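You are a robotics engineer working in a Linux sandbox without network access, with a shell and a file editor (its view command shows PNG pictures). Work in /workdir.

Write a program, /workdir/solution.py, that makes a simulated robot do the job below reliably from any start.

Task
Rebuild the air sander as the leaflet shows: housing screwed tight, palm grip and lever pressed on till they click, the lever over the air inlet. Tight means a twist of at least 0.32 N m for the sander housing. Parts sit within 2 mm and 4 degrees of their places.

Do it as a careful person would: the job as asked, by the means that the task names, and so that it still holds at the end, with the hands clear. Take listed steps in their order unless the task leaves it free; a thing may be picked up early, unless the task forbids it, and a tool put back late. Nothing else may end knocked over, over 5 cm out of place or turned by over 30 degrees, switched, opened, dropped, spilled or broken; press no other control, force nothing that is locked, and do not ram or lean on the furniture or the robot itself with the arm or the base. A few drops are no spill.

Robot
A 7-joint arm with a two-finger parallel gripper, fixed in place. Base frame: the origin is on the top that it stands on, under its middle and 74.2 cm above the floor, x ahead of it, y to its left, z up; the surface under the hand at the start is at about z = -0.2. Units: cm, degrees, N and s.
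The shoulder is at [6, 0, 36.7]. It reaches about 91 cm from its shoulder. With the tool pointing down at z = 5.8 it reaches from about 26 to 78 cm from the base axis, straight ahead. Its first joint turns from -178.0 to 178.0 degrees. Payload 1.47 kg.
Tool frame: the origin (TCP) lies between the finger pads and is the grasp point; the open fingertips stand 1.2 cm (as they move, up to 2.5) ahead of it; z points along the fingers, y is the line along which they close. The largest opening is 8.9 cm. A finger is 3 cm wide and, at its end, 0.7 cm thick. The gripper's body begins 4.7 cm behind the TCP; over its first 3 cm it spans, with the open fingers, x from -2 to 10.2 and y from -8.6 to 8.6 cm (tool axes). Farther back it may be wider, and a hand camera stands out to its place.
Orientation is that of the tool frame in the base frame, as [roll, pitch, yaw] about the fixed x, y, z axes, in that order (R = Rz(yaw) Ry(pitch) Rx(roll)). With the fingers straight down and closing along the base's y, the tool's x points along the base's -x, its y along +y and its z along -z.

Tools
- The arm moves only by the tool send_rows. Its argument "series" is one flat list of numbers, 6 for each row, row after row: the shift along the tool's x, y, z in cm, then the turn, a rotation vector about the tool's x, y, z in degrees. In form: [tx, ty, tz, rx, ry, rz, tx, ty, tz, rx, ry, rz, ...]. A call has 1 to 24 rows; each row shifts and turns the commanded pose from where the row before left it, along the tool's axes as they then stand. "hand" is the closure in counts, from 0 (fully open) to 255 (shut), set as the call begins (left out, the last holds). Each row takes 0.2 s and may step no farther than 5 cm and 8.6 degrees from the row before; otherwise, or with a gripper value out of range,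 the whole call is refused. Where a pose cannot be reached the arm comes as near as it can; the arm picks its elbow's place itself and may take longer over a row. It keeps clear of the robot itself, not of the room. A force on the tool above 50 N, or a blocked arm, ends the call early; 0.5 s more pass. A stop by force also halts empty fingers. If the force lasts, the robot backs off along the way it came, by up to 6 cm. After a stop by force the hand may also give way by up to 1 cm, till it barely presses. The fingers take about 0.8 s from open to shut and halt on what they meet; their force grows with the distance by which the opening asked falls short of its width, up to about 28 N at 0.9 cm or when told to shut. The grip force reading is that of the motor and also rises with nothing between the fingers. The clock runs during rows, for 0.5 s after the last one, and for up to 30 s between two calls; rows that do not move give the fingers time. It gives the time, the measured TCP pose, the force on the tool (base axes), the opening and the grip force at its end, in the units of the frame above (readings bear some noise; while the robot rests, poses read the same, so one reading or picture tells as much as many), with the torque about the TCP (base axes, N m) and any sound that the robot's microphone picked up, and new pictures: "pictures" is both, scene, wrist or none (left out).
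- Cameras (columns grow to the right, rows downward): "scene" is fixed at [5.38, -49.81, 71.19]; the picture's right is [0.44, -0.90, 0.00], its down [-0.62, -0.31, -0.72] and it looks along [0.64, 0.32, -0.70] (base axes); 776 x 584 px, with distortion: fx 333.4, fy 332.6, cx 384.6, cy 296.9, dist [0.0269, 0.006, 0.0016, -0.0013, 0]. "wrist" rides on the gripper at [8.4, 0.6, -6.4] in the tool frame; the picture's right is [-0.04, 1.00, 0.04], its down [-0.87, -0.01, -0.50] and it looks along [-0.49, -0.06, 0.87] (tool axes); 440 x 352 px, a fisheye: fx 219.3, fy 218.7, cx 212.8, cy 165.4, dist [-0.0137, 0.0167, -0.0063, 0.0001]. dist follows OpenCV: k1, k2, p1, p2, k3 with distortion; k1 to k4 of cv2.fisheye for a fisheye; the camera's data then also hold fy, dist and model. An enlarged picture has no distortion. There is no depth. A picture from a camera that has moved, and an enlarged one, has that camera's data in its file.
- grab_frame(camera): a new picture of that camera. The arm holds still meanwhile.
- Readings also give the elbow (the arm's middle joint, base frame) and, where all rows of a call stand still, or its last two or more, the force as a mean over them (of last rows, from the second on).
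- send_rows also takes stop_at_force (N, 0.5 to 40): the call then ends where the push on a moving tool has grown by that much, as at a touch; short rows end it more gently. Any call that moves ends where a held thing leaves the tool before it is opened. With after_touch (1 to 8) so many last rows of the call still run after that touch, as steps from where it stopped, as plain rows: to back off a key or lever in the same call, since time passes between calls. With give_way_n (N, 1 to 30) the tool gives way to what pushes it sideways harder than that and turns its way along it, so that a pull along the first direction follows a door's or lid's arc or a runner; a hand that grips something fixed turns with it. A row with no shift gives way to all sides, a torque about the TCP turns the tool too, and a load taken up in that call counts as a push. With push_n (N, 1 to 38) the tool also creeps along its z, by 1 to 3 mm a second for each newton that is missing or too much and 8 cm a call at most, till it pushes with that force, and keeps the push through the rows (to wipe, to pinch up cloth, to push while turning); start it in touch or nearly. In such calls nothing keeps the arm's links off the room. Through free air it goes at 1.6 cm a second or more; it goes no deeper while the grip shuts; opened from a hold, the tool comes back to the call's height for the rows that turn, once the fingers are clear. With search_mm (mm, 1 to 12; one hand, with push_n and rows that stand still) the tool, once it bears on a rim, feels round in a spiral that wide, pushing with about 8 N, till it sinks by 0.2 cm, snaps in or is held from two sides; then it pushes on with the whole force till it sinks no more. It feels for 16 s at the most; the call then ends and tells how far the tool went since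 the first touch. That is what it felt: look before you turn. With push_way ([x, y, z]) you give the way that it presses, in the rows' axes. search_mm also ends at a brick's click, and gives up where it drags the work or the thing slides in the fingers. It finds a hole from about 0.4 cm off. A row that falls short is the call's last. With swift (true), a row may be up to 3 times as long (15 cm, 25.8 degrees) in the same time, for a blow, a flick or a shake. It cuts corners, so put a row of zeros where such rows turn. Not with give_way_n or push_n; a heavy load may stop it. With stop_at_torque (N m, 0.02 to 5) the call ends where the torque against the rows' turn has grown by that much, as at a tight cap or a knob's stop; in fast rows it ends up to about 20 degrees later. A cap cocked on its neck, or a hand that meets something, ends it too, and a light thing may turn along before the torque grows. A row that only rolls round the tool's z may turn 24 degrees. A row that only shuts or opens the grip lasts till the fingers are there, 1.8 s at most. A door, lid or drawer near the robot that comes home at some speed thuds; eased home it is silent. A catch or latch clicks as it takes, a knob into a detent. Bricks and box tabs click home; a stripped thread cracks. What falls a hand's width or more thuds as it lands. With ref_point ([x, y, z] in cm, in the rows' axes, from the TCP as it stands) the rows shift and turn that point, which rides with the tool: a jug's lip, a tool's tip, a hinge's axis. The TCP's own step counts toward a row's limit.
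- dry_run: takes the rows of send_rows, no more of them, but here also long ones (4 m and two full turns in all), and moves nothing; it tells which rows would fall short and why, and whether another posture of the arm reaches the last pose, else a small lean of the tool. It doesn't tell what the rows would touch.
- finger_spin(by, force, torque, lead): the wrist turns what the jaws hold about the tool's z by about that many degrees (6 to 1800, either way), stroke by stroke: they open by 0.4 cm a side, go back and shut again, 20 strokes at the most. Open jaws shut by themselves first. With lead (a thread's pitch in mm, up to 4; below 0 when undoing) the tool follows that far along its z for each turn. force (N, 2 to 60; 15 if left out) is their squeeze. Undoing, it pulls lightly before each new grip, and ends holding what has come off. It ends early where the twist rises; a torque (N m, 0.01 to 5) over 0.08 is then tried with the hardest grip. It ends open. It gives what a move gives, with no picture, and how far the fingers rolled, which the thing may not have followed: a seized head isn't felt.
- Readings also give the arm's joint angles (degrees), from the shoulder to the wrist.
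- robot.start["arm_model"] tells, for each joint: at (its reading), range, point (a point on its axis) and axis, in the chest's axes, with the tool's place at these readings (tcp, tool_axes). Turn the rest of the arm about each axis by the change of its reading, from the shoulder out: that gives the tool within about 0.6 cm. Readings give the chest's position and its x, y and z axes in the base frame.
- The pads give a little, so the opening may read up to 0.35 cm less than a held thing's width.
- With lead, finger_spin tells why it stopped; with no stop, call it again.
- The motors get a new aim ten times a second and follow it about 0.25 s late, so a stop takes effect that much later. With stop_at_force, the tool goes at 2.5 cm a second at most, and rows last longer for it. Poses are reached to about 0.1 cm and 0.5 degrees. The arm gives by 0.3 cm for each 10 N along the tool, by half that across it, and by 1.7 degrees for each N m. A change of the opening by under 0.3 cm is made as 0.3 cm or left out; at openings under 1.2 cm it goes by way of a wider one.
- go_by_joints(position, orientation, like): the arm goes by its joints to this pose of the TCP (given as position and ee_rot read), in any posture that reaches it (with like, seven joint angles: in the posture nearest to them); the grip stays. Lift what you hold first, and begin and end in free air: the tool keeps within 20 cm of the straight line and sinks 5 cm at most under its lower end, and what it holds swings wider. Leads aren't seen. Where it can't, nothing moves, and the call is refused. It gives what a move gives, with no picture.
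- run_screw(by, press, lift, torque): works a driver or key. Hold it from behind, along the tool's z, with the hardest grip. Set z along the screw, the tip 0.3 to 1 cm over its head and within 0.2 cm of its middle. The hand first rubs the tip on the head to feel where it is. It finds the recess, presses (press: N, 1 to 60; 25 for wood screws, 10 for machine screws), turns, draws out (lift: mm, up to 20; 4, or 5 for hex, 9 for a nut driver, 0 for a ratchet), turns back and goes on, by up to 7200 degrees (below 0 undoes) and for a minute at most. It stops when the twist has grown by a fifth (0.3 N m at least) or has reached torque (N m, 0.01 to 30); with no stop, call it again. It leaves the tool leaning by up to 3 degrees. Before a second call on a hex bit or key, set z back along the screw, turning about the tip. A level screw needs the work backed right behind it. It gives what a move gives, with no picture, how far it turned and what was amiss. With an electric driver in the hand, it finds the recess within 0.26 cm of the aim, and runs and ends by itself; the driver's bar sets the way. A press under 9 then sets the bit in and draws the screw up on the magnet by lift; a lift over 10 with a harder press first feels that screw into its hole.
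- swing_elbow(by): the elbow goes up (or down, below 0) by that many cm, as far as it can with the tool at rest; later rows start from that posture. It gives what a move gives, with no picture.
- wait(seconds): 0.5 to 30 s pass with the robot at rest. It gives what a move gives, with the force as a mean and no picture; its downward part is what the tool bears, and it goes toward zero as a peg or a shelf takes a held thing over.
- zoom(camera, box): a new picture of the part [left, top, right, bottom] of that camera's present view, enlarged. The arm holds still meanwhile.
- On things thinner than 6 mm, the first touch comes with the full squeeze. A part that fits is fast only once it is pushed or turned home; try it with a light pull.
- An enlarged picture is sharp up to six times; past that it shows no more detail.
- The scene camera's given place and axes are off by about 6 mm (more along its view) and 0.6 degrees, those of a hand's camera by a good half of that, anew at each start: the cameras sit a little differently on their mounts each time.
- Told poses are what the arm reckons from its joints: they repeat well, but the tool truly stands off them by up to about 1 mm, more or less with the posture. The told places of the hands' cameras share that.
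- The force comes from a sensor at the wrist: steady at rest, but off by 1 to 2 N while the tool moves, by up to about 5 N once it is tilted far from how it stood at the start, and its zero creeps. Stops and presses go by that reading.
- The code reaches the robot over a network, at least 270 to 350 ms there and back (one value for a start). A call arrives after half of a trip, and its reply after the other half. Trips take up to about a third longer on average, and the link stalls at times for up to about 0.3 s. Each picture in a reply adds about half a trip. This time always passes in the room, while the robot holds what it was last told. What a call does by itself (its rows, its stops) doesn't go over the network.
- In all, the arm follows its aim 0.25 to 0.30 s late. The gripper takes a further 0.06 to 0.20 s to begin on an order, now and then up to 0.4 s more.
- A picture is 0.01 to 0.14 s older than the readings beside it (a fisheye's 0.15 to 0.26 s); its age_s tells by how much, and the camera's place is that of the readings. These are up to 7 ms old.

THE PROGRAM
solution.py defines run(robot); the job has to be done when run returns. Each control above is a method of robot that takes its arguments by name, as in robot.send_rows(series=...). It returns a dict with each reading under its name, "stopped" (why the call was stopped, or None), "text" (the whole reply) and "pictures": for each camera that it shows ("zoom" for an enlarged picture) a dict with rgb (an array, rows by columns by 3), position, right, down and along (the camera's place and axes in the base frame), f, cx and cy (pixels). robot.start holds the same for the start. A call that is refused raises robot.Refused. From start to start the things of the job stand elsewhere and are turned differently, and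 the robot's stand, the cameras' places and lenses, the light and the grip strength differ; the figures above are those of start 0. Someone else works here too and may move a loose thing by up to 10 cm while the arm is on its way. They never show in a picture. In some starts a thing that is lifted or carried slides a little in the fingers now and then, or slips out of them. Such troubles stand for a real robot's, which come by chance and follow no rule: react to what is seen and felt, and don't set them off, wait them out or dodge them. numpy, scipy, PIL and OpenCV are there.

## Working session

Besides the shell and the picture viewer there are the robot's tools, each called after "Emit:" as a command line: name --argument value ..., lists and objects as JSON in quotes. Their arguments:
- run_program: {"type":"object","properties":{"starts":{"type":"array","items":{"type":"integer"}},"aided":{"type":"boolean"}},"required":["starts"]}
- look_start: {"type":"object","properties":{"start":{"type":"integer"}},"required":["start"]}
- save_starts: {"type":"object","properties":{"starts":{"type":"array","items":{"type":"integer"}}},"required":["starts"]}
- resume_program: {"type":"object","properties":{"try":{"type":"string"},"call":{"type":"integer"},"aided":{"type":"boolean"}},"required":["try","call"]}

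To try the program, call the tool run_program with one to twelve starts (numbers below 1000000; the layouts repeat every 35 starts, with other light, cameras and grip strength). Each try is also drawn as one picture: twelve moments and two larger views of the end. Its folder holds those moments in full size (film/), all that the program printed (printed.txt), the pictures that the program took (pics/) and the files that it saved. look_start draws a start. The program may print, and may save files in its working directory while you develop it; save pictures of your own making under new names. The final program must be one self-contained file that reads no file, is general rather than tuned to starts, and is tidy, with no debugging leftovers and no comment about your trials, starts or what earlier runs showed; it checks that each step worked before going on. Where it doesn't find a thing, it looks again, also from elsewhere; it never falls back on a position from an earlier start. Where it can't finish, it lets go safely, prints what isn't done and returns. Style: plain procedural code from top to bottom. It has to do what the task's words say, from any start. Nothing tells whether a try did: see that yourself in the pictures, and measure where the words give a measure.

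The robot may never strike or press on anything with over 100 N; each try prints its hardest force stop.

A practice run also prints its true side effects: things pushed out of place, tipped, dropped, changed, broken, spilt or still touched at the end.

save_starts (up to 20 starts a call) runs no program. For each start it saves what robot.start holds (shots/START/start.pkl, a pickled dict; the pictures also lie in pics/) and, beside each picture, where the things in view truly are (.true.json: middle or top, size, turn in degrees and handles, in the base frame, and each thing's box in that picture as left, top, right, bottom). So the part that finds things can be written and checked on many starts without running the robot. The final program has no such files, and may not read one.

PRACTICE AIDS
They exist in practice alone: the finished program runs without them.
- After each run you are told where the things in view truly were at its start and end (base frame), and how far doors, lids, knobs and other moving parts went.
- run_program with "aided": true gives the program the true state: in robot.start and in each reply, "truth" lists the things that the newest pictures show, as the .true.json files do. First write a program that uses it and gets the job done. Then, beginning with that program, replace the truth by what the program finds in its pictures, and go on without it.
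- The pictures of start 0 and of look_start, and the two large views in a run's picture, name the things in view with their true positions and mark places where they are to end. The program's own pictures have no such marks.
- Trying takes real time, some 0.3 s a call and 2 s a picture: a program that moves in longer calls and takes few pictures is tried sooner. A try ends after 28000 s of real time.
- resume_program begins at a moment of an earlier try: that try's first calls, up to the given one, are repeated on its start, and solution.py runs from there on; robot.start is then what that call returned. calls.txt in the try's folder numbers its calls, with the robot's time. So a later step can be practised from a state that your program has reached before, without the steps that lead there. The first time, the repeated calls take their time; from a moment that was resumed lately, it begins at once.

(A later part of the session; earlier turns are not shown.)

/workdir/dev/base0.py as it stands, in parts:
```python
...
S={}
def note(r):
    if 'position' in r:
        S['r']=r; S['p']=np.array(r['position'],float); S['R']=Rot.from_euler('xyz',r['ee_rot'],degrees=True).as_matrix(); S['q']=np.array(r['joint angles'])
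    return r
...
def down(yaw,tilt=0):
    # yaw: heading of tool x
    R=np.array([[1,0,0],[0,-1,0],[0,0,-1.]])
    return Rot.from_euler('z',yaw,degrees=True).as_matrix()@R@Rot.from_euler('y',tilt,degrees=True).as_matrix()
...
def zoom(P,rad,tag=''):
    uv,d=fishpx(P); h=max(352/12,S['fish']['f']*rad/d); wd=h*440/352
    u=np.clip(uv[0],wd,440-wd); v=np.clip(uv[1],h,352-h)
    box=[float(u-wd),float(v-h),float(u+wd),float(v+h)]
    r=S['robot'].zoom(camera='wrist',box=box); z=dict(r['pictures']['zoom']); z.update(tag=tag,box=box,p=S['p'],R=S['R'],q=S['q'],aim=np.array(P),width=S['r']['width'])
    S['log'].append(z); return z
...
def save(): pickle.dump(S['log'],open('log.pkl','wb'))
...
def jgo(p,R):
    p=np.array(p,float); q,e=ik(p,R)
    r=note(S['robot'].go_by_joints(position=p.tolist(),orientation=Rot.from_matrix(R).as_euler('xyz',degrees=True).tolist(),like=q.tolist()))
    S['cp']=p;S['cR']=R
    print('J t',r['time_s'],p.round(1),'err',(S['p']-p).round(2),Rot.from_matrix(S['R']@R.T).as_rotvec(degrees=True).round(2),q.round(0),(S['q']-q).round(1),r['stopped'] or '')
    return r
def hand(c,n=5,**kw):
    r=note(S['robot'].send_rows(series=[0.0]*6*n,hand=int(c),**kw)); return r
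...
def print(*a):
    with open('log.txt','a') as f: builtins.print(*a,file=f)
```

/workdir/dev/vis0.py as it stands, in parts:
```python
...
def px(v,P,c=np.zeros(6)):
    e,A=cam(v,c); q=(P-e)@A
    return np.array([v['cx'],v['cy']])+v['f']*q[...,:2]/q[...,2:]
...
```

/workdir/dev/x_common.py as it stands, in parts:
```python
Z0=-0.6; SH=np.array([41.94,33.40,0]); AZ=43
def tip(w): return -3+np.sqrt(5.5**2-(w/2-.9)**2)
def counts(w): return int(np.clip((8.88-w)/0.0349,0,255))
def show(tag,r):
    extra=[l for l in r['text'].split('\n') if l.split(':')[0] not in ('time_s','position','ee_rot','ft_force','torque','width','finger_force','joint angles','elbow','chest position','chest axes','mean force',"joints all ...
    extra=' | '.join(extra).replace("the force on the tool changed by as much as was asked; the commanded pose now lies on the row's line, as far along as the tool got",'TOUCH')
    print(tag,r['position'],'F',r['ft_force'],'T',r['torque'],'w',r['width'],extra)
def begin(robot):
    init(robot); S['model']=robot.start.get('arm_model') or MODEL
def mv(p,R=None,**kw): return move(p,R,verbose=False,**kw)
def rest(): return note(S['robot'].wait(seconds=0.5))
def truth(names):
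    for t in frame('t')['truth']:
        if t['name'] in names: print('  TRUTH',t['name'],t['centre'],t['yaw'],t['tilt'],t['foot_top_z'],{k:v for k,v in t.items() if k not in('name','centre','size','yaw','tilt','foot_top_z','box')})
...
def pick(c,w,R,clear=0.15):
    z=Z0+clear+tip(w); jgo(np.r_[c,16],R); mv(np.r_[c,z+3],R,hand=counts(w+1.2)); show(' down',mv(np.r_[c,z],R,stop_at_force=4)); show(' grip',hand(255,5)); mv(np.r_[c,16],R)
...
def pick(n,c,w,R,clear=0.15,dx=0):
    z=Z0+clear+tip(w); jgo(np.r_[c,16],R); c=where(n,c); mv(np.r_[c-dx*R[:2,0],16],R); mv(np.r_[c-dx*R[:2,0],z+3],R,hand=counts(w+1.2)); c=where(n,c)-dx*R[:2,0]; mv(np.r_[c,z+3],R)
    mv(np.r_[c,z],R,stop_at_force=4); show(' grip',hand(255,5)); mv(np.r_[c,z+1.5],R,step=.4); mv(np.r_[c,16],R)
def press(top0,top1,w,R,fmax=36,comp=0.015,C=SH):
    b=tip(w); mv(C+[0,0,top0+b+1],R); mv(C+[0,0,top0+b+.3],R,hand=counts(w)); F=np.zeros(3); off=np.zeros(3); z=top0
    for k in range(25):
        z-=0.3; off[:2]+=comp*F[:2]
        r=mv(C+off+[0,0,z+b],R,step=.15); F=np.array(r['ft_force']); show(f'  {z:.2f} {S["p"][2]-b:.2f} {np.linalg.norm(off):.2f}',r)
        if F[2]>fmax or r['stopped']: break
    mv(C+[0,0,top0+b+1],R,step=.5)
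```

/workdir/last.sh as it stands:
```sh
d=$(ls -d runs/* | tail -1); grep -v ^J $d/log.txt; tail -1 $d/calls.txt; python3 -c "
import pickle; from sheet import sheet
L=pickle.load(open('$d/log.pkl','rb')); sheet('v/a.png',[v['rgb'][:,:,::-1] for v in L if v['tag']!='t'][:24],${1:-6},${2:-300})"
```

```bash
cd /workdir && sh last.sh 3 400
```

```text
grip [44.27, 21.84, 2.09] F [3.0, -4.4, 9.5] T [-0.08, -0.24, -0.02] w 0.0 stops so far: 1, the hardest at 50 N
turn -3.73 [ 95.  85. -73. 112.  79.  82. 176.] [43.89, 22.19, 2.07] F [-1.2, -0.7, 2.8] T [-0.05, -0.09, 0.0] w 0.0 out of reach, approached as far as the arm can: row 6 (row 6: joint 7 at its end (1 is at the shoulder); short by 0.0 cm and 1.0 degrees) | stops so far: 1, the hardest at 50 N
grip [39.46, 16.51, 0.24] F [-2.6, -0.4, 15.7] T [0.2, -0.15, -0.01] w 5.4 stops so far: 2, the hardest at 82 N
turn -3.64 [ 76.  53. -51. 122.  56.  60. 154.] [39.97, 16.94, 2.16] F [-1.3, -1.1, 2.4] T [-0.01, -0.09, -0.01] w 0.0 stops so far: 2, the hardest at 82 N | stopped in row 8: the held thing left the tool; the commanded pose is now the measured one
  TRUTH sander housing [49.9, 32.1, 1.5] 96.0 94 [-3.0, 6.0] {}
turn -3.64 -171.4 [39.95, 16.99, 2.16] F [-1.7, 0.3, 3.1] T [0.05, -0.02, -0.03] w 0.0 stops so far: 2, the hardest at 82 N
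turn -3.62 -173.4 [39.96, 17.04, 2.18] F [-1.9, 0.8, 3.5] T [0.06, -0.04, 0.01] w 0.0 stops so far: 2, the hardest at 82 N
turn -3.62 -175.7 [39.96, 17.07, 2.18] F [-1.9, 0.6, 3.2] T [0.09, -0.06, -0.02] w 0.0 stops so far: 2, the hardest at 82 N
turn -3.62 -177.5 [39.95, 17.1, 2.18] F [-2.1, 0.7, 3.2] T [0.08, -0.06, -0.01] w 0.0 stops so far: 2, the hardest at 82 N
turn -3.61 -179.7 [39.93, 17.1, 2.19] F [-2.1, 1.7, 3.4] T [0.15, -0.04, -0.02] w 0.0 stops so far: 2, the hardest at 82 N
turn -3.61 178.1 [39.94, 17.1, 2.19] F [-1.7, 0.6, 2.9] T [0.08, -0.03, 0.0] w 0.0 stops so far: 2, the hardest at 82 N
turn -3.61 176.0 [39.94, 17.11, 2.19] F [-0.8, 1.2, 2.2] T [0.06, -0.09, 0.0] w 0.0 stops so far: 2, the hardest at 82 N
turn -3.61 173.8 [39.95, 17.09, 2.19] F [-1.8, 1.5, 3.0] T [0.08, -0.09, 0.0] w 0.0 stops so far: 2, the hardest at 82 N
turn -3.62 172.0 [39.94, 17.12, 2.18] F [-1.1, 1.2, 2.2] T [0.09, -0.1, 0.0] w 0.0 stops so far: 2, the hardest at 82 N
turn -3.61 169.7 [39.97, 17.1, 2.19] F [-1.5, 1.9, 2.6] T [0.06, -0.06, 0.01] w 0.0 stops so far: 2, the hardest at 82 N
turn -3.62 167.4 [39.95, 17.13, 2.18] F [-0.8, 1.5, 2.7] T [0.07, -0.09, -0.02] w 0.0 stops so far: 2, the hardest at 82 N
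turn -3.61 165.2 [39.96, 17.0, 2.19] F [-1.5, 0.3, 2.8] T [0.06, -0.1, -0.03] w 0.0 stops so far: 2, the hardest at 82 N
turn -3.61 163.5 [39.94, 16.97, 2.19] F [-2.2, 0.2, 3.3] T [0.01, -0.07, -0.01] w 0.0 stops so far: 2, the hardest at 82 N
turn -3.62 161.0 [39.93, 17.0, 2.18] F [-0.9, -0.2, 2.2] T [0.03, -0.07, -0.02] w 0.0 stops so far: 2, the hardest at 82 N
turn -3.62 159.1 [39.96, 16.93, 2.18] F [-2.3, -1.0, 2.5] T [0.0, -0.1, -0.02] w 0.0 stops so far: 2, the hardest at 82 N
turn -3.63 158.2 [39.86, 17.16, 2.17] F [-0.8, -0.4, -0.6] T [0.03, -0.08, -0.03] w 0.0 stops so far: 2, the hardest at 82 N
turn -3.63 158.2 [39.86, 17.18, 2.17] F [-1.0, -0.4, -0.7] T [0.05, -0.1, -0.03] w 0.0 out of reach, approached as far as the arm can: row 1 (row 1: joint 7 at its end (1 is at the shoulder); short by 0.2 cm and 3.0 degrees) | stops so far: 2, the hardest at 82 N
turn -3.64 157.8 [39.81, 17.25, 2.16] F [-0.6, -0.3, -0.6] T [0.01, -0.06, -0.02] w 0.0 stops so far: 2, the hardest at 82 N
turn -3.64 157.7 [39.86, 17.32, 2.16] F [-0.9, -0.1, -0.9] T [0.01, -0.07, -0.01] w 0.0 stops so far: 2, the hardest at 82 N
turn -3.53 158.3 [39.79, 17.4, 2.27] F [-1.0, -0.3, -1.2] T [0.04, -0.08, -0.02] w 0.0 stops so far: 2, the hardest at 82 N
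turn -3.55 158.3 [39.8, 17.56, 2.25] F [-0.9, -0.4, -0.9] T [0.06, -0.09, -0.04] w 0.0 stops so far: 2, the hardest at 82 N
turn -3.54 158.3 [39.8, 17.55, 2.26] F [-0.9, -0.3, -1.0] T [0.04, -0.07, -0.02] w 0.0 stops so far: 2, the hardest at 82 N
turn -3.47 158.3 [39.71, 17.61, 2.33] F [-1.1, -0.1, -1.1] T [0.01, -0.08, -0.01] w 0.0 stops so far: 2, the hardest at 82 N
turn -3.47 158.4 [39.7, 17.64, 2.33] F [-0.9, 0.1, -0.9] T [-0.02, -0.08, 0.0] w 0.0 stops so far: 2, the hardest at 82 N
turn -3.47 158.9 [39.72, 17.79, 2.33] F [-0.6, -0.1, -1.3] T [0.02, -0.03, -0.01] w 0.0 stops so far: 2, the hardest at 82 N
  TRUTH sander housing [49.9, 32.1, 1.5] 96.0 94 [-3.0, 6.0] {}
418 608.1 s zoom
```

```bash
cd /workdir && grep ^J runs/016_start11/log.txt; sed -n '375,392p' runs/016_start11/calls.txt; python3 -c "
import json; print(json.load(open('runs/016_start11/pics/'+sorted(__import__('os').listdir('runs/016_start11/pics'))[0])))"; ls runs/016_start11
```

```text
J t 557.1 [41.9 33.4  6.6] err [  1.92 -11.23  -4.98] [ -18.4    -1.92 -121.4 ] [ 43.  32.   0. 123.   0.  25.  67.] [ 43.   34.4 -58.1 -10.1  63.3  38.   70.8] the force on the tool passed its limit at 50 N (the readings are from after the stop); the commanded pose is now the measured one
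J t 570.1 [41.9 33.4  4.3] err [ -2.75 -16.71  -4.61] [ -22.21    7.97 -112.64] [ 43.  35.   0. 122.   0.  23.  54.] [ 29.3  17.4 -44.    1.1  55.4  30.2  57.3] the force on the tool passed its limit at 82 N (the readings are from after the stop); the commanded pose is now the measured one
375 550.2 s send_rows
376 550.5 s grab_frame
377 551.0 s zoom
378 551.4 s grab_frame
379 553.8 s send_rows
380 555.1 s send_rows
381 557.1 s go_by_joints
382 558.4 s send_rows
383 561.3 s send_rows
384 563.7 s send_rows
385 566.4 s send_rows
386 567.6 s send_rows
387 570.1 s go_by_joints
388 571.4 s send_rows
389 577.8 s send_rows
390 580.9 s send_rows
391 581.2 s grab_frame
392 582.4 s send_rows
{'position': [42.94, 18.76, 10.88], 'right': [0.4944, 0.8693, 0.0022], 'down': [0.7541, -0.4302, 0.4962], 'along': [0.4323, -0.2436, -0.8682], 'f': 393.8, 'cx': 211.4, 'cy': 104.9, 'age_s': 0.161}
calls.txt
film
film.png
log.pkl
log.txt
pics
printed.txt
solution.py
```

View /workdir/runs/016_start11/film.png

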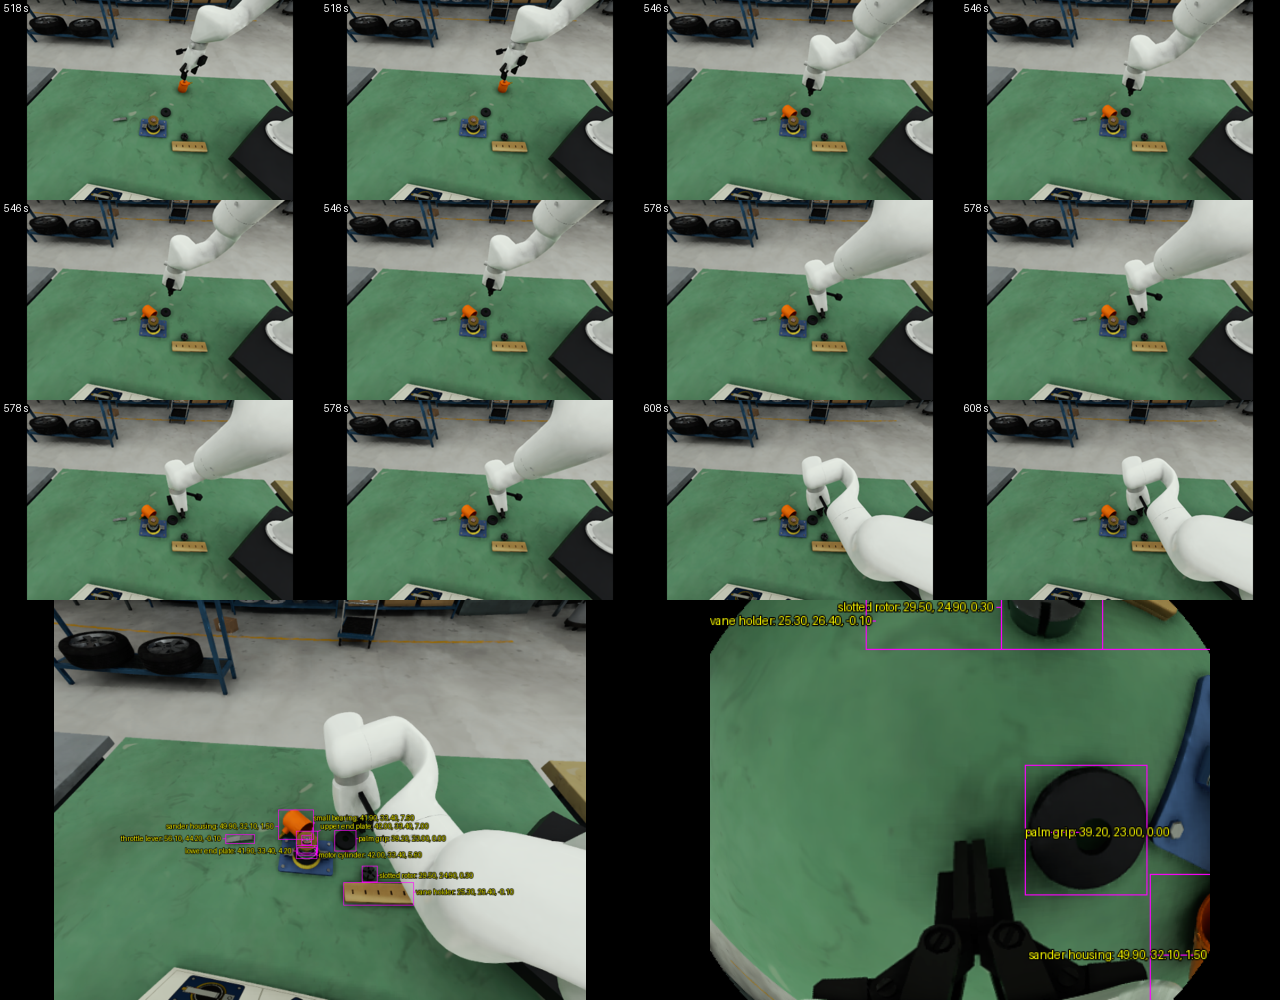

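```bash
cd /workdir
cat dev/base0.py dev/x_common.py > solution.py && cat >> solution.py <<'E'
def run(robot):
    begin(robot)
    c=np.array([51.207,3.069]); R=down(71); b=tip(5.39)+3.6
    truth(['sander housing'])
    jgo(np.r_[c,13],R); show('dn',mv(np.r_[c,Z0+b],R,stop_at_force=4)); show('grip',hand(255,5)); mv(np.r_[c,18],R)
    R=down(AZ+90); jgo(SH+[0,0,18],R); mv(SH+[0,0,8.5+b],R); show('hover',rest()); truth(['sander housing'])
    show('insert',mv(SH+[0,0,2.5+b],R,stop_at_force=6)); print('bottom',S['p'][2]-b)
    if abs(S['p'][2]-b-3.28)>.2 or S['r']['width']<5: save(); return
    for s in range(10):
        r=note(robot.send_rows(series=[0,0,0,0,0,7.5]*24,push_n=4,stop_at_torque=0.15)); show(f'turn {S["p"][2]-b:.2f} {S["q"].round(0)}',r)
        if r['stopped']: break
        z=S['p'][2]; S['cp']=S['p'].copy(); S['cR']=down(AZ-90)
        hand(counts(6.6),3); mv(SH+[0,0,z+2.2]); r=note(robot.send_rows(series=[0,0,0,0,0,-20]*9)); S['cR']=R; show(f'back {S["q"].round(0)} {r["ee_rot"]}',r)
        r=mv(SH+[0,0,z],R,stop_at_force=5); show('grip',hand(255,4))
        if r['stopped']: save(); return
    truth(['sander housing'])
    for k in range(25):
        r=note(robot.send_rows(series=[0,0,0,0,0,2])); show(f'turn {S["p"][2]-b:.2f} {r["ee_rot"][2]}',r)
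        if r['torque'][2]>0.5: break
    truth(['sander housing']); zoom(S['p']-[0,0,b-3],4.5,'held')
    save()
E
```

```text
(no output)
```

Emit:
resume_program --try "014_start11" --call 354 --aided true

```text
start 11: the program ran to its end; ended at 653 s after 70 calls; force stops 0; side effects: sander housing is still touched; picture: runs/017_start11/film.png
truly, at the start (base frame, cm): large bearing middle [34.5, 38.0, -0.2], turned -74.0 degrees; lower end plate middle [28.2, 44.7, 0.1], turned 28.0 degrees; slotted rotor middle [34.7, 26.2, 0.3], turned 104.0 degrees; motor cylinder middle [35.1, 18.7, 0.3], turned 87.0 degrees; rotor vane middle [21.8, 22.1, 0.6], turned 142.0 degrees; rotor vane middle [23.6, 24.3, 0.6], turned -39.0 degrees; rotor vane middle [25.3, 26.4, 0.6], turned 142.0 degrees; rotor vane middle [27.1, 28.6, 0.6], turned -39.0 degrees; rotor vane middle [28.8, 30.8, 0.6], turned -39.0 degrees; upper end plate middle [55.8, 15.4, 0.0], turned 40.0 degrees; small bearing middle [59.1, 40.2, -0.2], turned -8.0 degrees; sander housing middle [45.8, 56.9, 1.4], turned 60.0 degrees; palm grip middle [44.9, 22.6, 0.0], turned 60.0 degrees; throttle lever middle [56.1, 44.2, -0.1], turned 58.0 degrees; vane holder middle [25.3, 26.4, -0.1], turned 51.0 degrees; leaflet middle [17.7, 58.9, 12.6], turned 43.0 degrees
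truly, at the end (base frame, cm): slotted rotor middle [29.5, 24.9, 0.3], turned 40.0 degrees; sander housing middle [40.3, 33.7, 6.7], turned 168.0 degrees; palm grip middle [44.9, 22.6, 0.0], turned 60.0 degrees; throttle lever middle [56.1, 44.2, -0.1], turned 58.0 degrees; vane holder middle [25.3, 26.4, -0.1], turned 51.0 degrees; leaflet middle [17.7, 58.9, 12.6], turned 43.0 degrees
```

```bash
cd /workdir && sh last.sh 3 400
```

```text
  TRUTH sander housing [50.7, 1.5, 3.2] -109.0 0 [-0.6, 6.9] {}
dn [51.25, 3.06, 5.21] F [-0.9, 0.1, 0.0] T [-0.01, -0.15, 0.0] w 7.2 
grip [51.24, 3.07, 5.21] F [-0.5, -0.1, 0.3] T [0.02, -0.1, 0.01] w 5.4 
hover [41.99, 33.39, 14.36] F [-0.5, 0.4, -0.9] T [-0.06, -0.07, -0.01] w 5.4 
  TRUTH sander housing [43.1, 32.2, 12.3] -47.0 0 [8.5, 16.1] {}
insert [41.93, 33.42, 9.07] F [-1.2, -0.3, 0.4] T [-0.01, -0.1, -0.02] w 5.4 stopped in row 2: TOUCH
bottom 3.27115637857802
turn 3.18 [ 72.  32. -29. 122.  29.  32.  69.] [41.98, 33.36, 8.98] F [-2.1, -1.2, 3.5] T [0.01, -0.12, 0.06] w 5.4 
back [ 38.  25.   4. 124.  -4.  31. -87.] [-179.9, 0.1, 133.0] [41.89, 33.42, 10.95] F [-1.0, -0.2, 0.1] T [0.03, -0.15, -0.01] w 6.6 
grip [41.9, 33.43, 8.8] F [-0.7, 0.2, 0.2] T [-0.02, -0.1, 0.0] w 5.4 
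turn 2.93 [ 72.  32. -28. 122.  28.  32.  70.] [42.01, 33.34, 8.73] F [-0.4, -1.5, 3.0] T [0.02, -0.11, 0.05] w 5.4 
back [ 39.  25.   4. 124.  -4.  31. -87.] [179.8, 0.1, 133.3] [41.84, 33.48, 10.8] F [-0.7, -0.1, 0.1] T [0.02, -0.1, -0.01] w 6.64 
grip [41.85, 33.5, 8.62] F [1.4, 2.0, 0.3] T [-0.02, -0.06, -0.01] w 5.4 
turn 2.75 [ 72.  33. -28. 122.  29.  32.  70.] [42.04, 33.29, 8.55] F [1.3, -3.3, 4.2] T [0.02, -0.06, 0.07] w 5.4 
back [ 37.  26.   6. 124.  -6.  30. -86.] [179.8, 0.2, 133.3] [41.72, 33.63, 10.55] F [-0.6, 0.3, 0.1] T [-0.02, -0.1, -0.01] w 6.6 
grip [41.75, 33.58, 8.3] F [1.3, 2.2, 0.2] T [-0.05, -0.04, -0.01] w 5.4 
turn 2.46 [ 72.  33. -29. 122.  29.  31.  69.] [42.13, 33.18, 8.26] F [4.6, -5.2, 3.8] T [-0.16, -0.18, 0.06] w 5.4 
back [ 39.  26.   5. 124.  -4.  30. -87.] [-179.9, 0.0, 133.3] [41.54, 33.77, 10.25] F [-0.8, 0.6, 0.0] T [-0.07, -0.15, 0.01] w 6.6 
grip [41.53, 33.82, 8.05] F [1.1, 2.0, -0.1] T [0.01, -0.1, 0.0] w 5.4 
turn 2.19 [ 73.  34. -29. 122.  30.  31.  69.] [42.32, 32.96, 7.99] F [8.7, -10.5, 6.1] T [-0.26, -0.34, 0.06] w 5.4 
back [ 38.  27.   6. 124.  -6.  29. -85.] [179.9, -0.2, 133.3] [41.05, 34.21, 9.88] F [-0.7, -0.2, 0.3] T [0.04, -0.11, 0.0] w 6.6 
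grip [41.12, 34.29, 7.75] F [0.5, 1.6, 0.2] T [0.28, -0.32, 0.03] w 5.4 
turn 1.92 [ 46.  30.  -2. 122.   2.  27. -59.] [41.69, 34.54, 7.72] F [-0.4, 0.9, 0.9] T [0.02, -0.13, -0.01] w 5.4 stopped in row 5: the torque grew by the amount asked; the commanded pose is now the measured one
  TRUTH sander housing [40.7, 32.4, 6.7] -141.0 0 [2.9, 10.5] {}
turn 1.92 99.4 [41.73, 34.55, 7.72] F [0.4, 0.6, 0.4] T [0.0, -0.11, 0.04] w 5.4 
turn 1.93 97.5 [41.79, 34.6, 7.73] F [0.8, 0.2, 0.1] T [0.02, -0.1, 0.07] w 5.4 
turn 1.93 95.4 [41.83, 34.6, 7.73] F [3.0, 1.1, 0.1] T [-0.01, -0.07, 0.11] w 5.4 
turn 1.93 93.4 [41.87, 34.62, 7.73] F [3.7, 1.7, 0.2] T [-0.02, -0.05, 0.12] w 5.4 
turn 1.92 91.6 [41.91, 34.62, 7.72] F [3.5, 1.4, 0.0] T [0.0, -0.06, 0.11] w 5.4 
turn 1.91 89.6 [41.93, 34.61, 7.71] F [6.0, 2.7, 0.0] T [-0.09, 0.01, 0.13] w 5.4 
turn 1.91 87.6 [41.97, 34.61, 7.71] F [6.4, 2.3, 0.1] T [-0.02, 0.03, 0.14] w 5.4 
turn 1.90 85.9 [42.01, 34.6, 7.7] F [6.1, 2.0, 0.0] T [0.02, -0.01, 0.14] w 5.4 
turn 1.90 83.6 [42.06, 34.6, 7.7] F [7.5, 1.7, -0.2] T [-0.03, 0.02, 0.16] w 5.4 
turn 1.92 81.5 [42.1, 34.59, 7.72] F [7.3, 1.5, 0.3] T [-0.01, 0.01, 0.15] w 5.4 
turn 1.92 79.5 [42.14, 34.58, 7.72] F [8.9, 2.3, 0.1] T [0.19, -0.1, 0.16] w 5.4 
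turn 1.92 77.6 [42.18, 34.55, 7.72] F [9.1, 1.7, 0.3] T [0.21, -0.12, 0.17] w 5.4 
turn 1.92 75.7 [42.22, 34.54, 7.72] F [9.4, 2.0, 0.1] T [0.17, -0.12, 0.17] w 5.4 
turn 1.91 73.5 [42.26, 34.52, 7.71] F [9.8, 2.0, 0.2] T [0.18, -0.06, 0.18] w 5.4 
turn 1.91 71.4 [42.3, 34.51, 7.71] F [10.3, 1.4, -0.3] T [0.16, -0.09, 0.18] w 5.4 
turn 1.93 69.3 [42.34, 34.51, 7.73] F [11.1, 2.3, 0.0] T [0.09, -0.13, 0.18] w 5.4 
turn 1.92 67.4 [42.37, 34.49, 7.72] F [14.0, 2.4, 0.1] T [0.31, 0.39, 0.17] w 5.4 
turn 1.91 65.6 [42.42, 34.46, 7.71] F [13.4, 2.7, -0.4] T [0.02, -0.31, 0.14] w 5.4 
turn 1.91 63.3 [42.46, 34.44, 7.71] F [13.4, 1.7, 0.0] T [0.01, -0.26, 0.22] w 5.4 
turn 1.92 61.4 [42.5, 34.44, 7.72] F [13.1, 1.1, -0.2] T [0.22, -0.44, 0.2] w 5.4 
turn 1.92 59.2 [42.54, 34.42, 7.72] F [13.7, 1.4, -0.2] T [0.23, -0.39, 0.17] w 5.4 
turn 1.92 57.5 [42.56, 34.39, 7.72] F [14.2, 0.6, -0.5] T [0.23, -0.4, 0.22] w 5.4 
turn 1.91 55.3 [42.6, 34.37, 7.71] F [14.4, 0.7, -0.7] T [0.22, -0.37, 0.21] w 5.4 
turn 1.93 53.3 [42.62, 34.35, 7.73] F [15.4, 0.0, -0.3] T [0.17, -0.44, 0.22] w 5.4 
turn 1.93 51.2 [42.65, 34.32, 7.73] F [16.4, -0.3, -0.4] T [0.38, 0.09, 0.22] w 5.4 
  TRUTH sander housing [40.3, 33.7, 6.7] 169.0 0 [2.9, 10.5] {}
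424 652.6 s zoom
```

```bash
cd /workdir && python3 - <<'E'
s=open('solution.py').read()
s=s.replace("""        r=mv(SH+[0,0,z],R,stop_at_force=5); show""","""        jgo(SH+[0,0,z+2.2],R); r=mv(SH+[0,0,z],R,stop_at_force=5); show""").replace("range(25):\n        r=note","range(16):\n        r=note")
open('solution.py','w').write(s)
E
```

```text
(no output)
```

Emit:
resume_program --try "014_start11" --call 354 --aided true

```text
start 11: the program ran to its end; ended at 659 s after 65 calls; force stops 0; side effects: sander housing is still touched; picture: runs/018_start11/film.png
truly, at the start (base frame, cm): large bearing middle [34.5, 38.0, -0.2], turned -74.0 degrees; lower end plate middle [28.2, 44.7, 0.1], turned 28.0 degrees; slotted rotor middle [34.7, 26.2, 0.3], turned 104.0 degrees; motor cylinder middle [35.1, 18.7, 0.3], turned 87.0 degrees; rotor vane middle [21.8, 22.1, 0.6], turned 142.0 degrees; rotor vane middle [23.6, 24.3, 0.6], turned -39.0 degrees; rotor vane middle [25.3, 26.4, 0.6], turned 142.0 degrees; rotor vane middle [27.1, 28.6, 0.6], turned -39.0 degrees; rotor vane middle [28.8, 30.8, 0.6], turned -39.0 degrees; upper end plate middle [55.8, 15.4, 0.0], turned 40.0 degrees; small bearing middle [59.1, 40.2, -0.2], turned -8.0 degrees; sander housing middle [45.8, 56.9, 1.4], turned 60.0 degrees; palm grip middle [44.9, 22.6, 0.0], turned 60.0 degrees; throttle lever middle [56.1, 44.2, -0.1], turned 58.0 degrees; vane holder middle [25.3, 26.4, -0.1], turned 51.0 degrees; leaflet middle [17.7, 58.9, 12.6], turned 43.0 degrees
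truly, at the end (base frame, cm): slotted rotor middle [29.5, 24.9, 0.3], turned 40.0 degrees; sander housing middle [40.5, 34.2, 6.5], turned 149.0 degrees; palm grip middle [44.9, 22.6, 0.0], turned 60.0 degrees; throttle lever middle [56.1, 44.2, -0.1], turned 58.0 degrees; vane holder middle [25.3, 26.4, -0.1], turned 51.0 degrees; leaflet middle [17.7, 58.9, 12.6], turned 43.0 degrees
```

```bash
cd /workdir && sh last.sh 3 400 | grep -v '^back\|^grip'
```

```text
  TRUTH sander housing [50.7, 1.5, 3.2] -109.0 0 [-0.6, 6.9] {}
dn [51.25, 3.06, 5.21] F [-0.9, 0.1, 0.0] T [-0.01, -0.15, 0.0] w 7.2 
hover [41.95, 33.35, 14.36] F [-0.7, 0.0, -0.8] T [0.01, -0.09, -0.01] w 5.4 
  TRUTH sander housing [43.1, 32.2, 12.3] -47.0 0 [8.5, 16.1] {}
insert [41.94, 33.4, 9.08] F [-1.1, -0.2, 0.3] T [-0.01, -0.11, 0.0] w 5.4 stopped in row 2: TOUCH
bottom 3.28115637857802
turn 3.20 [ 73.  32. -29. 122.  29.  32.  69.] [41.96, 33.36, 9.0] F [-2.0, -0.9, 3.4] T [0.01, -0.07, 0.07] w 5.4 
turn 3.17 [ 72.  32. -29. 122.  29.  32.  69.] [41.95, 33.4, 8.97] F [-2.7, -1.9, 5.7] T [0.01, -0.07, 0.06] w 5.4 
turn 3.13 [ 73.  32. -29. 122.  29.  32.  69.] [41.96, 33.41, 8.93] F [-3.3, -1.7, 6.1] T [0.0, -0.12, 0.06] w 5.4 
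turn 3.07 [ 72.  32. -29. 122.  29.  32.  69.] [41.94, 33.39, 8.87] F [-2.1, -1.1, 3.7] T [0.03, -0.08, 0.06] w 5.4 
turn 3.05 [ 72.  32. -29. 122.  29.  32.  69.] [41.98, 33.37, 8.85] F [-2.8, -1.6, 5.7] T [-0.03, -0.07, 0.06] w 5.4 
turn 3.04 [ 72.  32. -29. 122.  29.  32.  69.] [41.97, 33.37, 8.84] F [-2.1, -0.9, 3.4] T [-0.02, -0.09, 0.07] w 5.4 
turn 3.05 [ 68.  31. -24. 123.  24.  31.  42.] [41.94, 33.37, 8.85] F [-0.9, -0.2, 0.4] T [0.05, -0.09, -0.19] w 5.4 stopped in row 21: the torque grew by the amount asked; the commanded pose is now the measured one
  TRUTH sander housing [40.4, 33.8, 6.5] 164.0 0 [2.7, 10.3] {}
turn 3.04 -17.3 [41.94, 33.37, 8.84] F [-0.8, -0.1, -0.1] T [-0.01, -0.13, 0.21] w 5.4 
turn 3.04 -19.1 [41.94, 33.37, 8.84] F [-0.6, -0.4, 0.0] T [0.01, -0.11, 0.25] w 5.4 
turn 3.04 -21.1 [41.94, 33.37, 8.84] F [-0.2, -0.6, 0.3] T [0.03, -0.08, 0.29] w 5.4 
turn 3.04 -23.1 [41.94, 33.37, 8.84] F [-0.6, -0.7, 0.1] T [0.03, -0.14, 0.33] w 5.4 
turn 3.04 -25.2 [41.94, 33.36, 8.84] F [-0.2, -0.3, 0.3] T [-0.01, -0.06, 0.36] w 5.4 
turn 3.04 -27.0 [41.94, 33.36, 8.84] F [-0.7, -0.3, 0.0] T [-0.02, -0.12, 0.42] w 5.4 
turn 3.04 -28.9 [41.94, 33.36, 8.84] F [-0.4, -0.5, -0.1] T [0.03, -0.08, 0.46] w 5.4 
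turn 3.04 -30.9 [41.94, 33.36, 8.84] F [-0.4, -0.9, 0.3] T [0.05, -0.11, 0.52] w 5.4 
  TRUTH sander housing [40.5, 34.2, 6.5] 149.0 0 [2.7, 10.3] {}
419 658.5 s zoom
```

```bash
cd /workdir
python3 -c "
import pickle; s=pickle.load(open('shots/11/start.pkl','rb')); c=s['pictures']['scene']; print(c['position'],c['along'],c['f'])"
cat dev/base0.py dev/x_common.py > solution.py && cat >> solution.py <<'E'
def run(robot):
    begin(robot)
    truth(['sander housing']); print(S['p'])
    if np.linalg.norm(S['p']-[41.94,33.36,8.84])>.3: return
    hand(counts(6.6),3); mv(S['p']+[0,0,6]); r=note(robot.send_rows(series=[0,0,0,0,0,-18]*4)); R=down(AZ); print(S['q']); jgo(SH+[0,0,17],R)
    mv(SH+R@[-8.2,0,0]+[0,0,17],R); rest(); zoom(SH+[0,0,10],6,'top'); truth(['sander housing'])
    n,c,w,h,clear='palm grip',[44.82,22.5],5.39,1.2,.25
    pick(n,c,w,R,clear); b=tip(w)+clear
    jgo(SH+[0,0,16],R); mv(SH+[0,0,10.9+b],R); show(' hover',rest()); zoom(S['p']-[0,0,b-h],w/2+.5,'held'); truth([n])
    show(' insert',mv(SH+[0,0,8.3+b],R,stop_at_force=8)); print(' bottom at',S['p'][2]-b); truth([n])
    hand(counts(w+1.0),4); mv(SH+[0,0,17]); rest(); zoom(SH+[0,0,10],4,'top'); truth([n])
    press(10.5,8,2.4,R); mv(SH+[0,0,17]); rest(); zoom(SH+[0,0,10],4,'top'); truth([n,'sander housing'])
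    R=down(58); jgo(np.array([56.1,44.2,10])+R@[-8.2,0,0],R); rest(); zoom([56.1,44.2,0],4,'lever'); mv([56.1,44.2,10],hand=0); rest(); zoom([56.1,44.2,0],4,'lever'); truth(['throttle lever'])
    R=down(148); jgo([56.1,44.2,6],R); rest(); zoom([56.1,44.2,0],4,'lever')
    save()
E
```

```text
[22.3  49.77 54.72] [ 0.4986 -0.3859 -0.7762] 343.3
```

Emit:
resume_program --try "018_start11" --call 419 --aided true

```text
start 11: the program ran to its end; ended at 734 s after 59 calls; force stops 0; side effects: none; picture: runs/019_start11/film.png
truly, at the start (base frame, cm): large bearing middle [34.5, 38.0, -0.2], turned -74.0 degrees; lower end plate middle [28.2, 44.7, 0.1], turned 28.0 degrees; slotted rotor middle [34.7, 26.2, 0.3], turned 104.0 degrees; motor cylinder middle [35.1, 18.7, 0.3], turned 87.0 degrees; rotor vane middle [21.8, 22.1, 0.6], turned 142.0 degrees; rotor vane middle [23.6, 24.3, 0.6], turned -39.0 degrees; rotor vane middle [25.3, 26.4, 0.6], turned 142.0 degrees; rotor vane middle [27.1, 28.6, 0.6], turned -39.0 degrees; rotor vane middle [28.8, 30.8, 0.6], turned -39.0 degrees; upper end plate middle [55.8, 15.4, 0.0], turned 40.0 degrees; small bearing middle [59.1, 40.2, -0.2], turned -8.0 degrees; sander housing middle [45.8, 56.9, 1.4], turned 60.0 degrees; palm grip middle [44.9, 22.6, 0.0], turned 60.0 degrees; throttle lever middle [56.1, 44.2, -0.1], turned 58.0 degrees; vane holder middle [25.3, 26.4, -0.1], turned 51.0 degrees; leaflet middle [17.7, 58.9, 12.6], turned 43.0 degrees
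truly, at the end (base frame, cm): slotted rotor middle [29.5, 24.9, 0.3], turned 40.0 degrees; sander housing middle [40.5, 34.2, 6.5], turned 149.0 degrees; palm grip middle [41.9, 33.4, 9.1], turned 59.0 degrees; throttle lever middle [56.1, 44.2, -0.1], turned 58.0 degrees; vane holder middle [25.3, 26.4, -0.1], turned 51.0 degrees; leaflet middle [17.7, 58.9, 12.6], turned 43.0 degrees
```

```bash
cd /workdir && sh last.sh 4 440
```

```text
  TRUTH sander housing [40.5, 34.2, 6.5] 149.0 0 [2.7, 10.3] {}
[41.96 33.37  8.83]
[ 63.   21.4 -20.3 123.4  12.1  37.2  -6.3]
  TRUTH sander housing [40.5, 34.2, 6.5] 149.0 0 [2.7, 10.3] {}
 grip [44.81, 22.52, 1.86] F [-0.7, -0.4, 0.4] T [0.07, -0.09, 0.0] w 5.36 
 hover [41.94, 33.36, 13.32] F [-0.5, -0.2, -0.1] T [0.03, -0.08, -0.01] w 5.36 
  TRUTH palm grip [42.0, 33.4, 11.4] 60.0 0 [10.8, 12.1] {}
 insert [41.93, 33.37, 11.28] F [-0.6, -0.4, 0.1] T [0.01, -0.03, -0.01] w 5.36 stopped in row 1: TOUCH
 bottom at 8.831156378578019
  TRUTH palm grip [42.0, 33.4, 9.4] 60.0 6 [8.5, 10.4] {}
  TRUTH palm grip [41.9, 33.4, 9.2] 59.0 0 [8.6, 9.8] {}
  10.20 10.20 0.00 [41.98, 33.44, 12.69] F [-0.6, -0.3, 0.1] T [0.05, -0.11, 0.0] w 2.48 
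  9.90 9.94 0.01 [41.99, 33.43, 12.43] F [-0.3, -0.5, 0.1] T [0.08, -0.06, 0.0] w 2.48 
  9.60 9.84 0.02 [42.03, 33.45, 12.33] F [-1.3, -1.2, 4.1] T [0.03, -0.08, -0.02] w 2.48 
  9.30 9.83 0.04 [42.03, 33.46, 12.32] F [-3.2, -2.4, 10.3] T [-0.04, -0.01, -0.01] w 2.48 
  9.00 9.82 0.10 [42.04, 33.45, 12.31] F [-5.3, -5.1, 16.5] T [-0.03, 0.11, 0.02] w 2.48 
  8.70 9.81 0.21 [42.03, 33.45, 12.3] F [-6.5, -5.3, 22.0] T [-0.17, 0.15, -0.02] w 2.52 
  8.40 9.70 0.34 [41.98, 33.45, 12.19] F [-6.8, -5.5, 25.3] T [-0.2, 0.27, 0.0] w 2.52 heard: snap
  8.10 9.73 0.47 [41.97, 33.47, 12.22] F [-5.3, -5.3, 29.3] T [-0.34, 0.27, 0.03] w 2.2 
  7.80 9.73 0.58 [41.97, 33.46, 12.22] F [-6.3, -5.8, 34.2] T [-0.44, 0.34, 0.03] w 2.2 
  7.50 9.72 0.71 [41.98, 33.46, 12.21] F [-7.2, -6.6, 40.0] T [-0.45, 0.43, 0.04] w 2.24 
  TRUTH sander housing [40.5, 34.2, 6.5] 149.0 0 [2.7, 10.3] {}
  TRUTH palm grip [41.9, 33.4, 9.1] 59.0 0 [8.5, 9.7] {}
  TRUTH throttle lever [56.1, 44.2, -0.1] 58.0 0 [-0.6, 0.3] {}
478 733.5 s zoom
```

View /workdir/v/a.png

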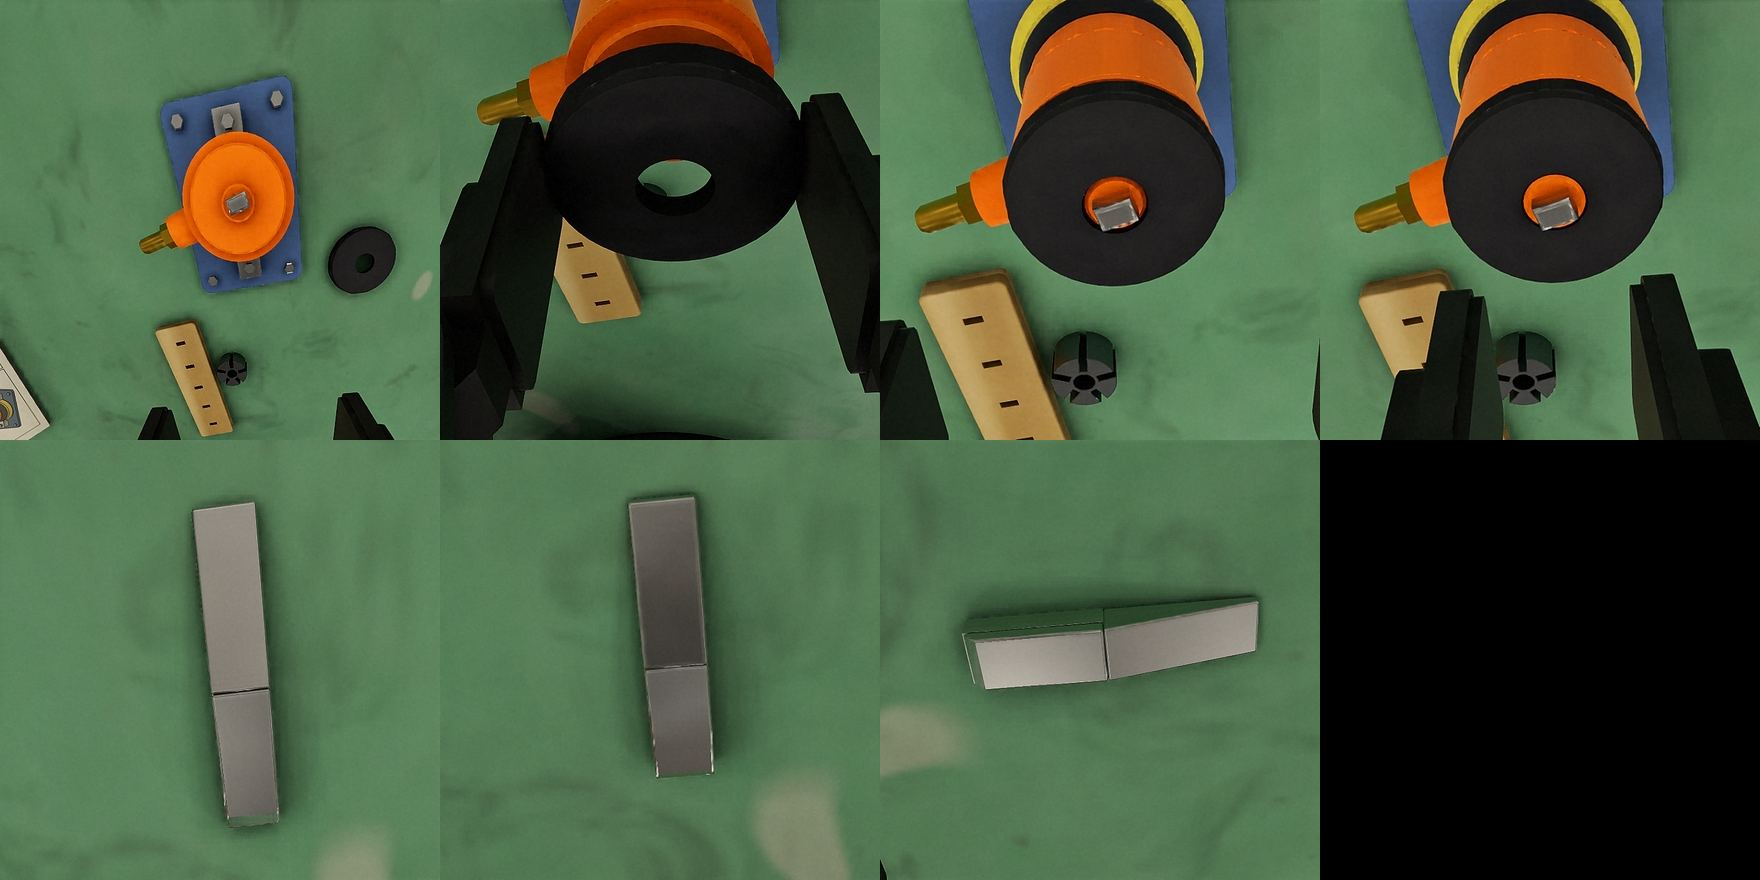

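```bash
cd /workdir && cat > dev/t6.py <<'E'
from vis0 import *
c=np.load('dev/cal11.npy')[:6]
L=[v for v in pickle.load(open('runs/019_start11/log.pkl','rb')) if v['tag']=='lever']
Rz=Rot.from_euler('z',58,degrees=True).as_matrix(); C=np.array([56.1,44.2,-.6])
for name,o in [('thin L',[(193.5,70),(189,61),(378,161)]),('thin R',[(254.5,63),(254,58),(376,210)]),('mid L',[(213,254),(205,229),(224,184)]),('mid R',[(269,249),(266,225),(227,239)]),('thick L',[(226,379),(217,336),(96,203)]),('thick R',[(277,376),(272,333),(105,248)])]:
    P=least_squares(lambda P:np.concatenate([px(v,P,c)-uv for v,uv in zip(L,o)]),C); print(name,((P.x-C)@Rz).round(2),P.fun.round(1))
E
python3 -c "import sys; sys.path.insert(0,'dev'); exec(open('dev/t6.py').read())"
cat dev/base0.py dev/x_common.py > solution.py && cat >> solution.py <<'E'
def run(robot):
    begin(robot)
    if np.linalg.norm(S['p']-[56.1,44.2,6])>.3: return
    R=down(58); n='throttle lever'
    pick(n,[56.1,44.2],1.48,R,0.15,1.5); rest(); zoom(S['p']+R@[1.5,0,2],4,'held'); truth([n])
    R=down(90,110); jgo([30,30,32],down(60)); jgo([30,42,40],R); rest()
    cam=robot.grab_frame(camera='scene')['pictures']['scene']; P=S['p']+R@[1.5,0,2.5]-cam['position']; u=cam['cx']+cam['f']*(P@cam['right'])/(P@cam['along']); v=cam['cy']+cam['f']*(P@cam['down'])/(P@cam['along']); print(u,v)
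    S['log'].append(dict(cam,tag='s'))
    S['log'].append(dict(robot.zoom(camera='scene',box=[max(0,u-120),max(0,v-90),min(776,u+120),min(584,v+90)])['pictures']['zoom'],tag='s',p=S['p'],R=S['R']))
    jgo([30,30,32],down(60)); jgo(SH+[0,0,16],down(149)); rest(); zoom(S['p']+S['R']@[1.5,0,2],4,'held'); truth([n])
    save()
E
```

```text
thin L [3.5  0.71 0.17] [ 0.1 -0.6  0.5  0.7  0.  -0.8]
thin R [ 3.48 -0.68  0.23] [-0.2 -0.6 -0.1 -0.1 -1.   0.2]
mid L [-0.21  0.74  0.82] [-0.8  0.5 -0.9 -2.2 -1.4  1.9]
mid R [-0.22 -0.69  0.94] [ 0.  -0.  -0.1 -0.1 -0.1  0.1]
thick L [-3.16  0.72  1.09] [ 0.8 -2.  -0.7  0.1 -1.6  0.1]
thick R [-3.24 -0.67  1.  ] [ 0.1 -1.9 -0.5 -0.8 -2.3  0.7]
```

Emit:
resume_program --try "019_start11" --call 478 --aided true

```text
start 11: the program crashed; ended at 754 s after 16 calls; force stops 0; side effects: sander lever is still touched; picture: runs/020_start11/film.png
truly, at the start (base frame, cm): large bearing middle [34.5, 38.0, -0.2], turned -74.0 degrees; lower end plate middle [28.2, 44.7, 0.1], turned 28.0 degrees; slotted rotor middle [34.7, 26.2, 0.3], turned 104.0 degrees; motor cylinder middle [35.1, 18.7, 0.3], turned 87.0 degrees; rotor vane middle [21.8, 22.1, 0.6], turned 142.0 degrees; rotor vane middle [23.6, 24.3, 0.6], turned -39.0 degrees; rotor vane middle [25.3, 26.4, 0.6], turned 142.0 degrees; rotor vane middle [27.1, 28.6, 0.6], turned -39.0 degrees; rotor vane middle [28.8, 30.8, 0.6], turned -39.0 degrees; upper end plate middle [55.8, 15.4, 0.0], turned 40.0 degrees; small bearing middle [59.1, 40.2, -0.2], turned -8.0 degrees; sander housing middle [45.8, 56.9, 1.4], turned 60.0 degrees; palm grip middle [44.9, 22.6, 0.0], turned 60.0 degrees; throttle lever middle [56.1, 44.2, -0.1], turned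 58.0 degrees; vane holder middle [25.3, 26.4, -0.1], turned 51.0 degrees; leaflet middle [17.7, 58.9, 12.6], turned 43.0 degrees
truly, at the end (base frame, cm): slotted rotor middle [29.5, 24.9, 0.3], turned 40.0 degrees; sander housing middle [40.5, 34.2, 6.5], turned 149.0 degrees; palm grip middle [41.9, 33.4, 9.1], turned 59.0 degrees; throttle lever middle [30.7, 31.3, 29.8], turned 60.0 degrees; vane holder middle [25.3, 26.4, -0.1], turned 51.0 degrees; leaflet middle [17.7, 58.9, 12.6], turned 43.0 degrees
Traceback (most recent call last):
  File "solution.py", line 116, in run
    R=down(90,110); jgo([30,30,32],down(60)); jgo([30,42,40],R); rest()
                                              ~~~^^^^^^^^^^^^^^
  File "solution.py", line 69, in jgo
    r=note(S['robot'].go_by_joints(position=p.tolist(),orientation=Rot.from_matrix(R).as_euler('xyz',degrees=True).tolist(),like=q.tolist()))
           ~~~~~~~~~~~~~~~~~~~~~~~^^^^^^^^^^^^^^^^^^^^^^^^^^^^^^^^^^^^^^^^^^^^^^^^^^^^^^^^^^^^^^^^^^^^^^^^^^^^^^^^^^^^^^^^^^^^^^^^^^^^^^^^^^
Refused: it found no way there; nothing moved
```

```bash
cd /workdir && sh last.sh 2 700; grep ^J $(ls -d runs/* | tail -1)/log.txt
```

```text
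 grip [55.28, 42.92, 2.05] F [-0.5, -0.5, 0.5] T [0.08, -0.07, 0.0] w 1.48 
  TRUTH throttle lever [56.1, 44.2, 13.8] 58.0 0 [13.3, 14.3] {}
493 754.0 s go_by_joints
J t 736.9 [56.1 44.2 16. ] err [0.   0.07 0.03] [-0.02 -0.22 -0.  ] [ 41.  50.   0.  71.   0.  59. -17.] [ 0.2 -0.1 -0.1  0.  -0.1 -0.2  0.2] 
J t 754.0 [30. 30. 32.] err [-0.01 -0.03  0.04] [ 0.09 -0.05 -0.2 ] [ 51. -16.   0. 135.   0.  61.  -9.] [-2.  -0.2  1.9  0.1  0.6 -0.  -0.2] Traceback (most recent call last):
  File "<string>", line 3, in <module>
    L=pickle.load(open('runs/020_start11/log.pkl','rb')); sheet('v/a.png',[v['rgb'][:,:,::-1] for v in L if v['tag']!='t'][:24],2,700)
                  ~~~~^^^^^^^^^^^^^^^^^^^^^^^^^^^^^^^^^
FileNotFoundError: [Errno 2] No such file or directory: 'runs/020_start11/log.pkl'
```

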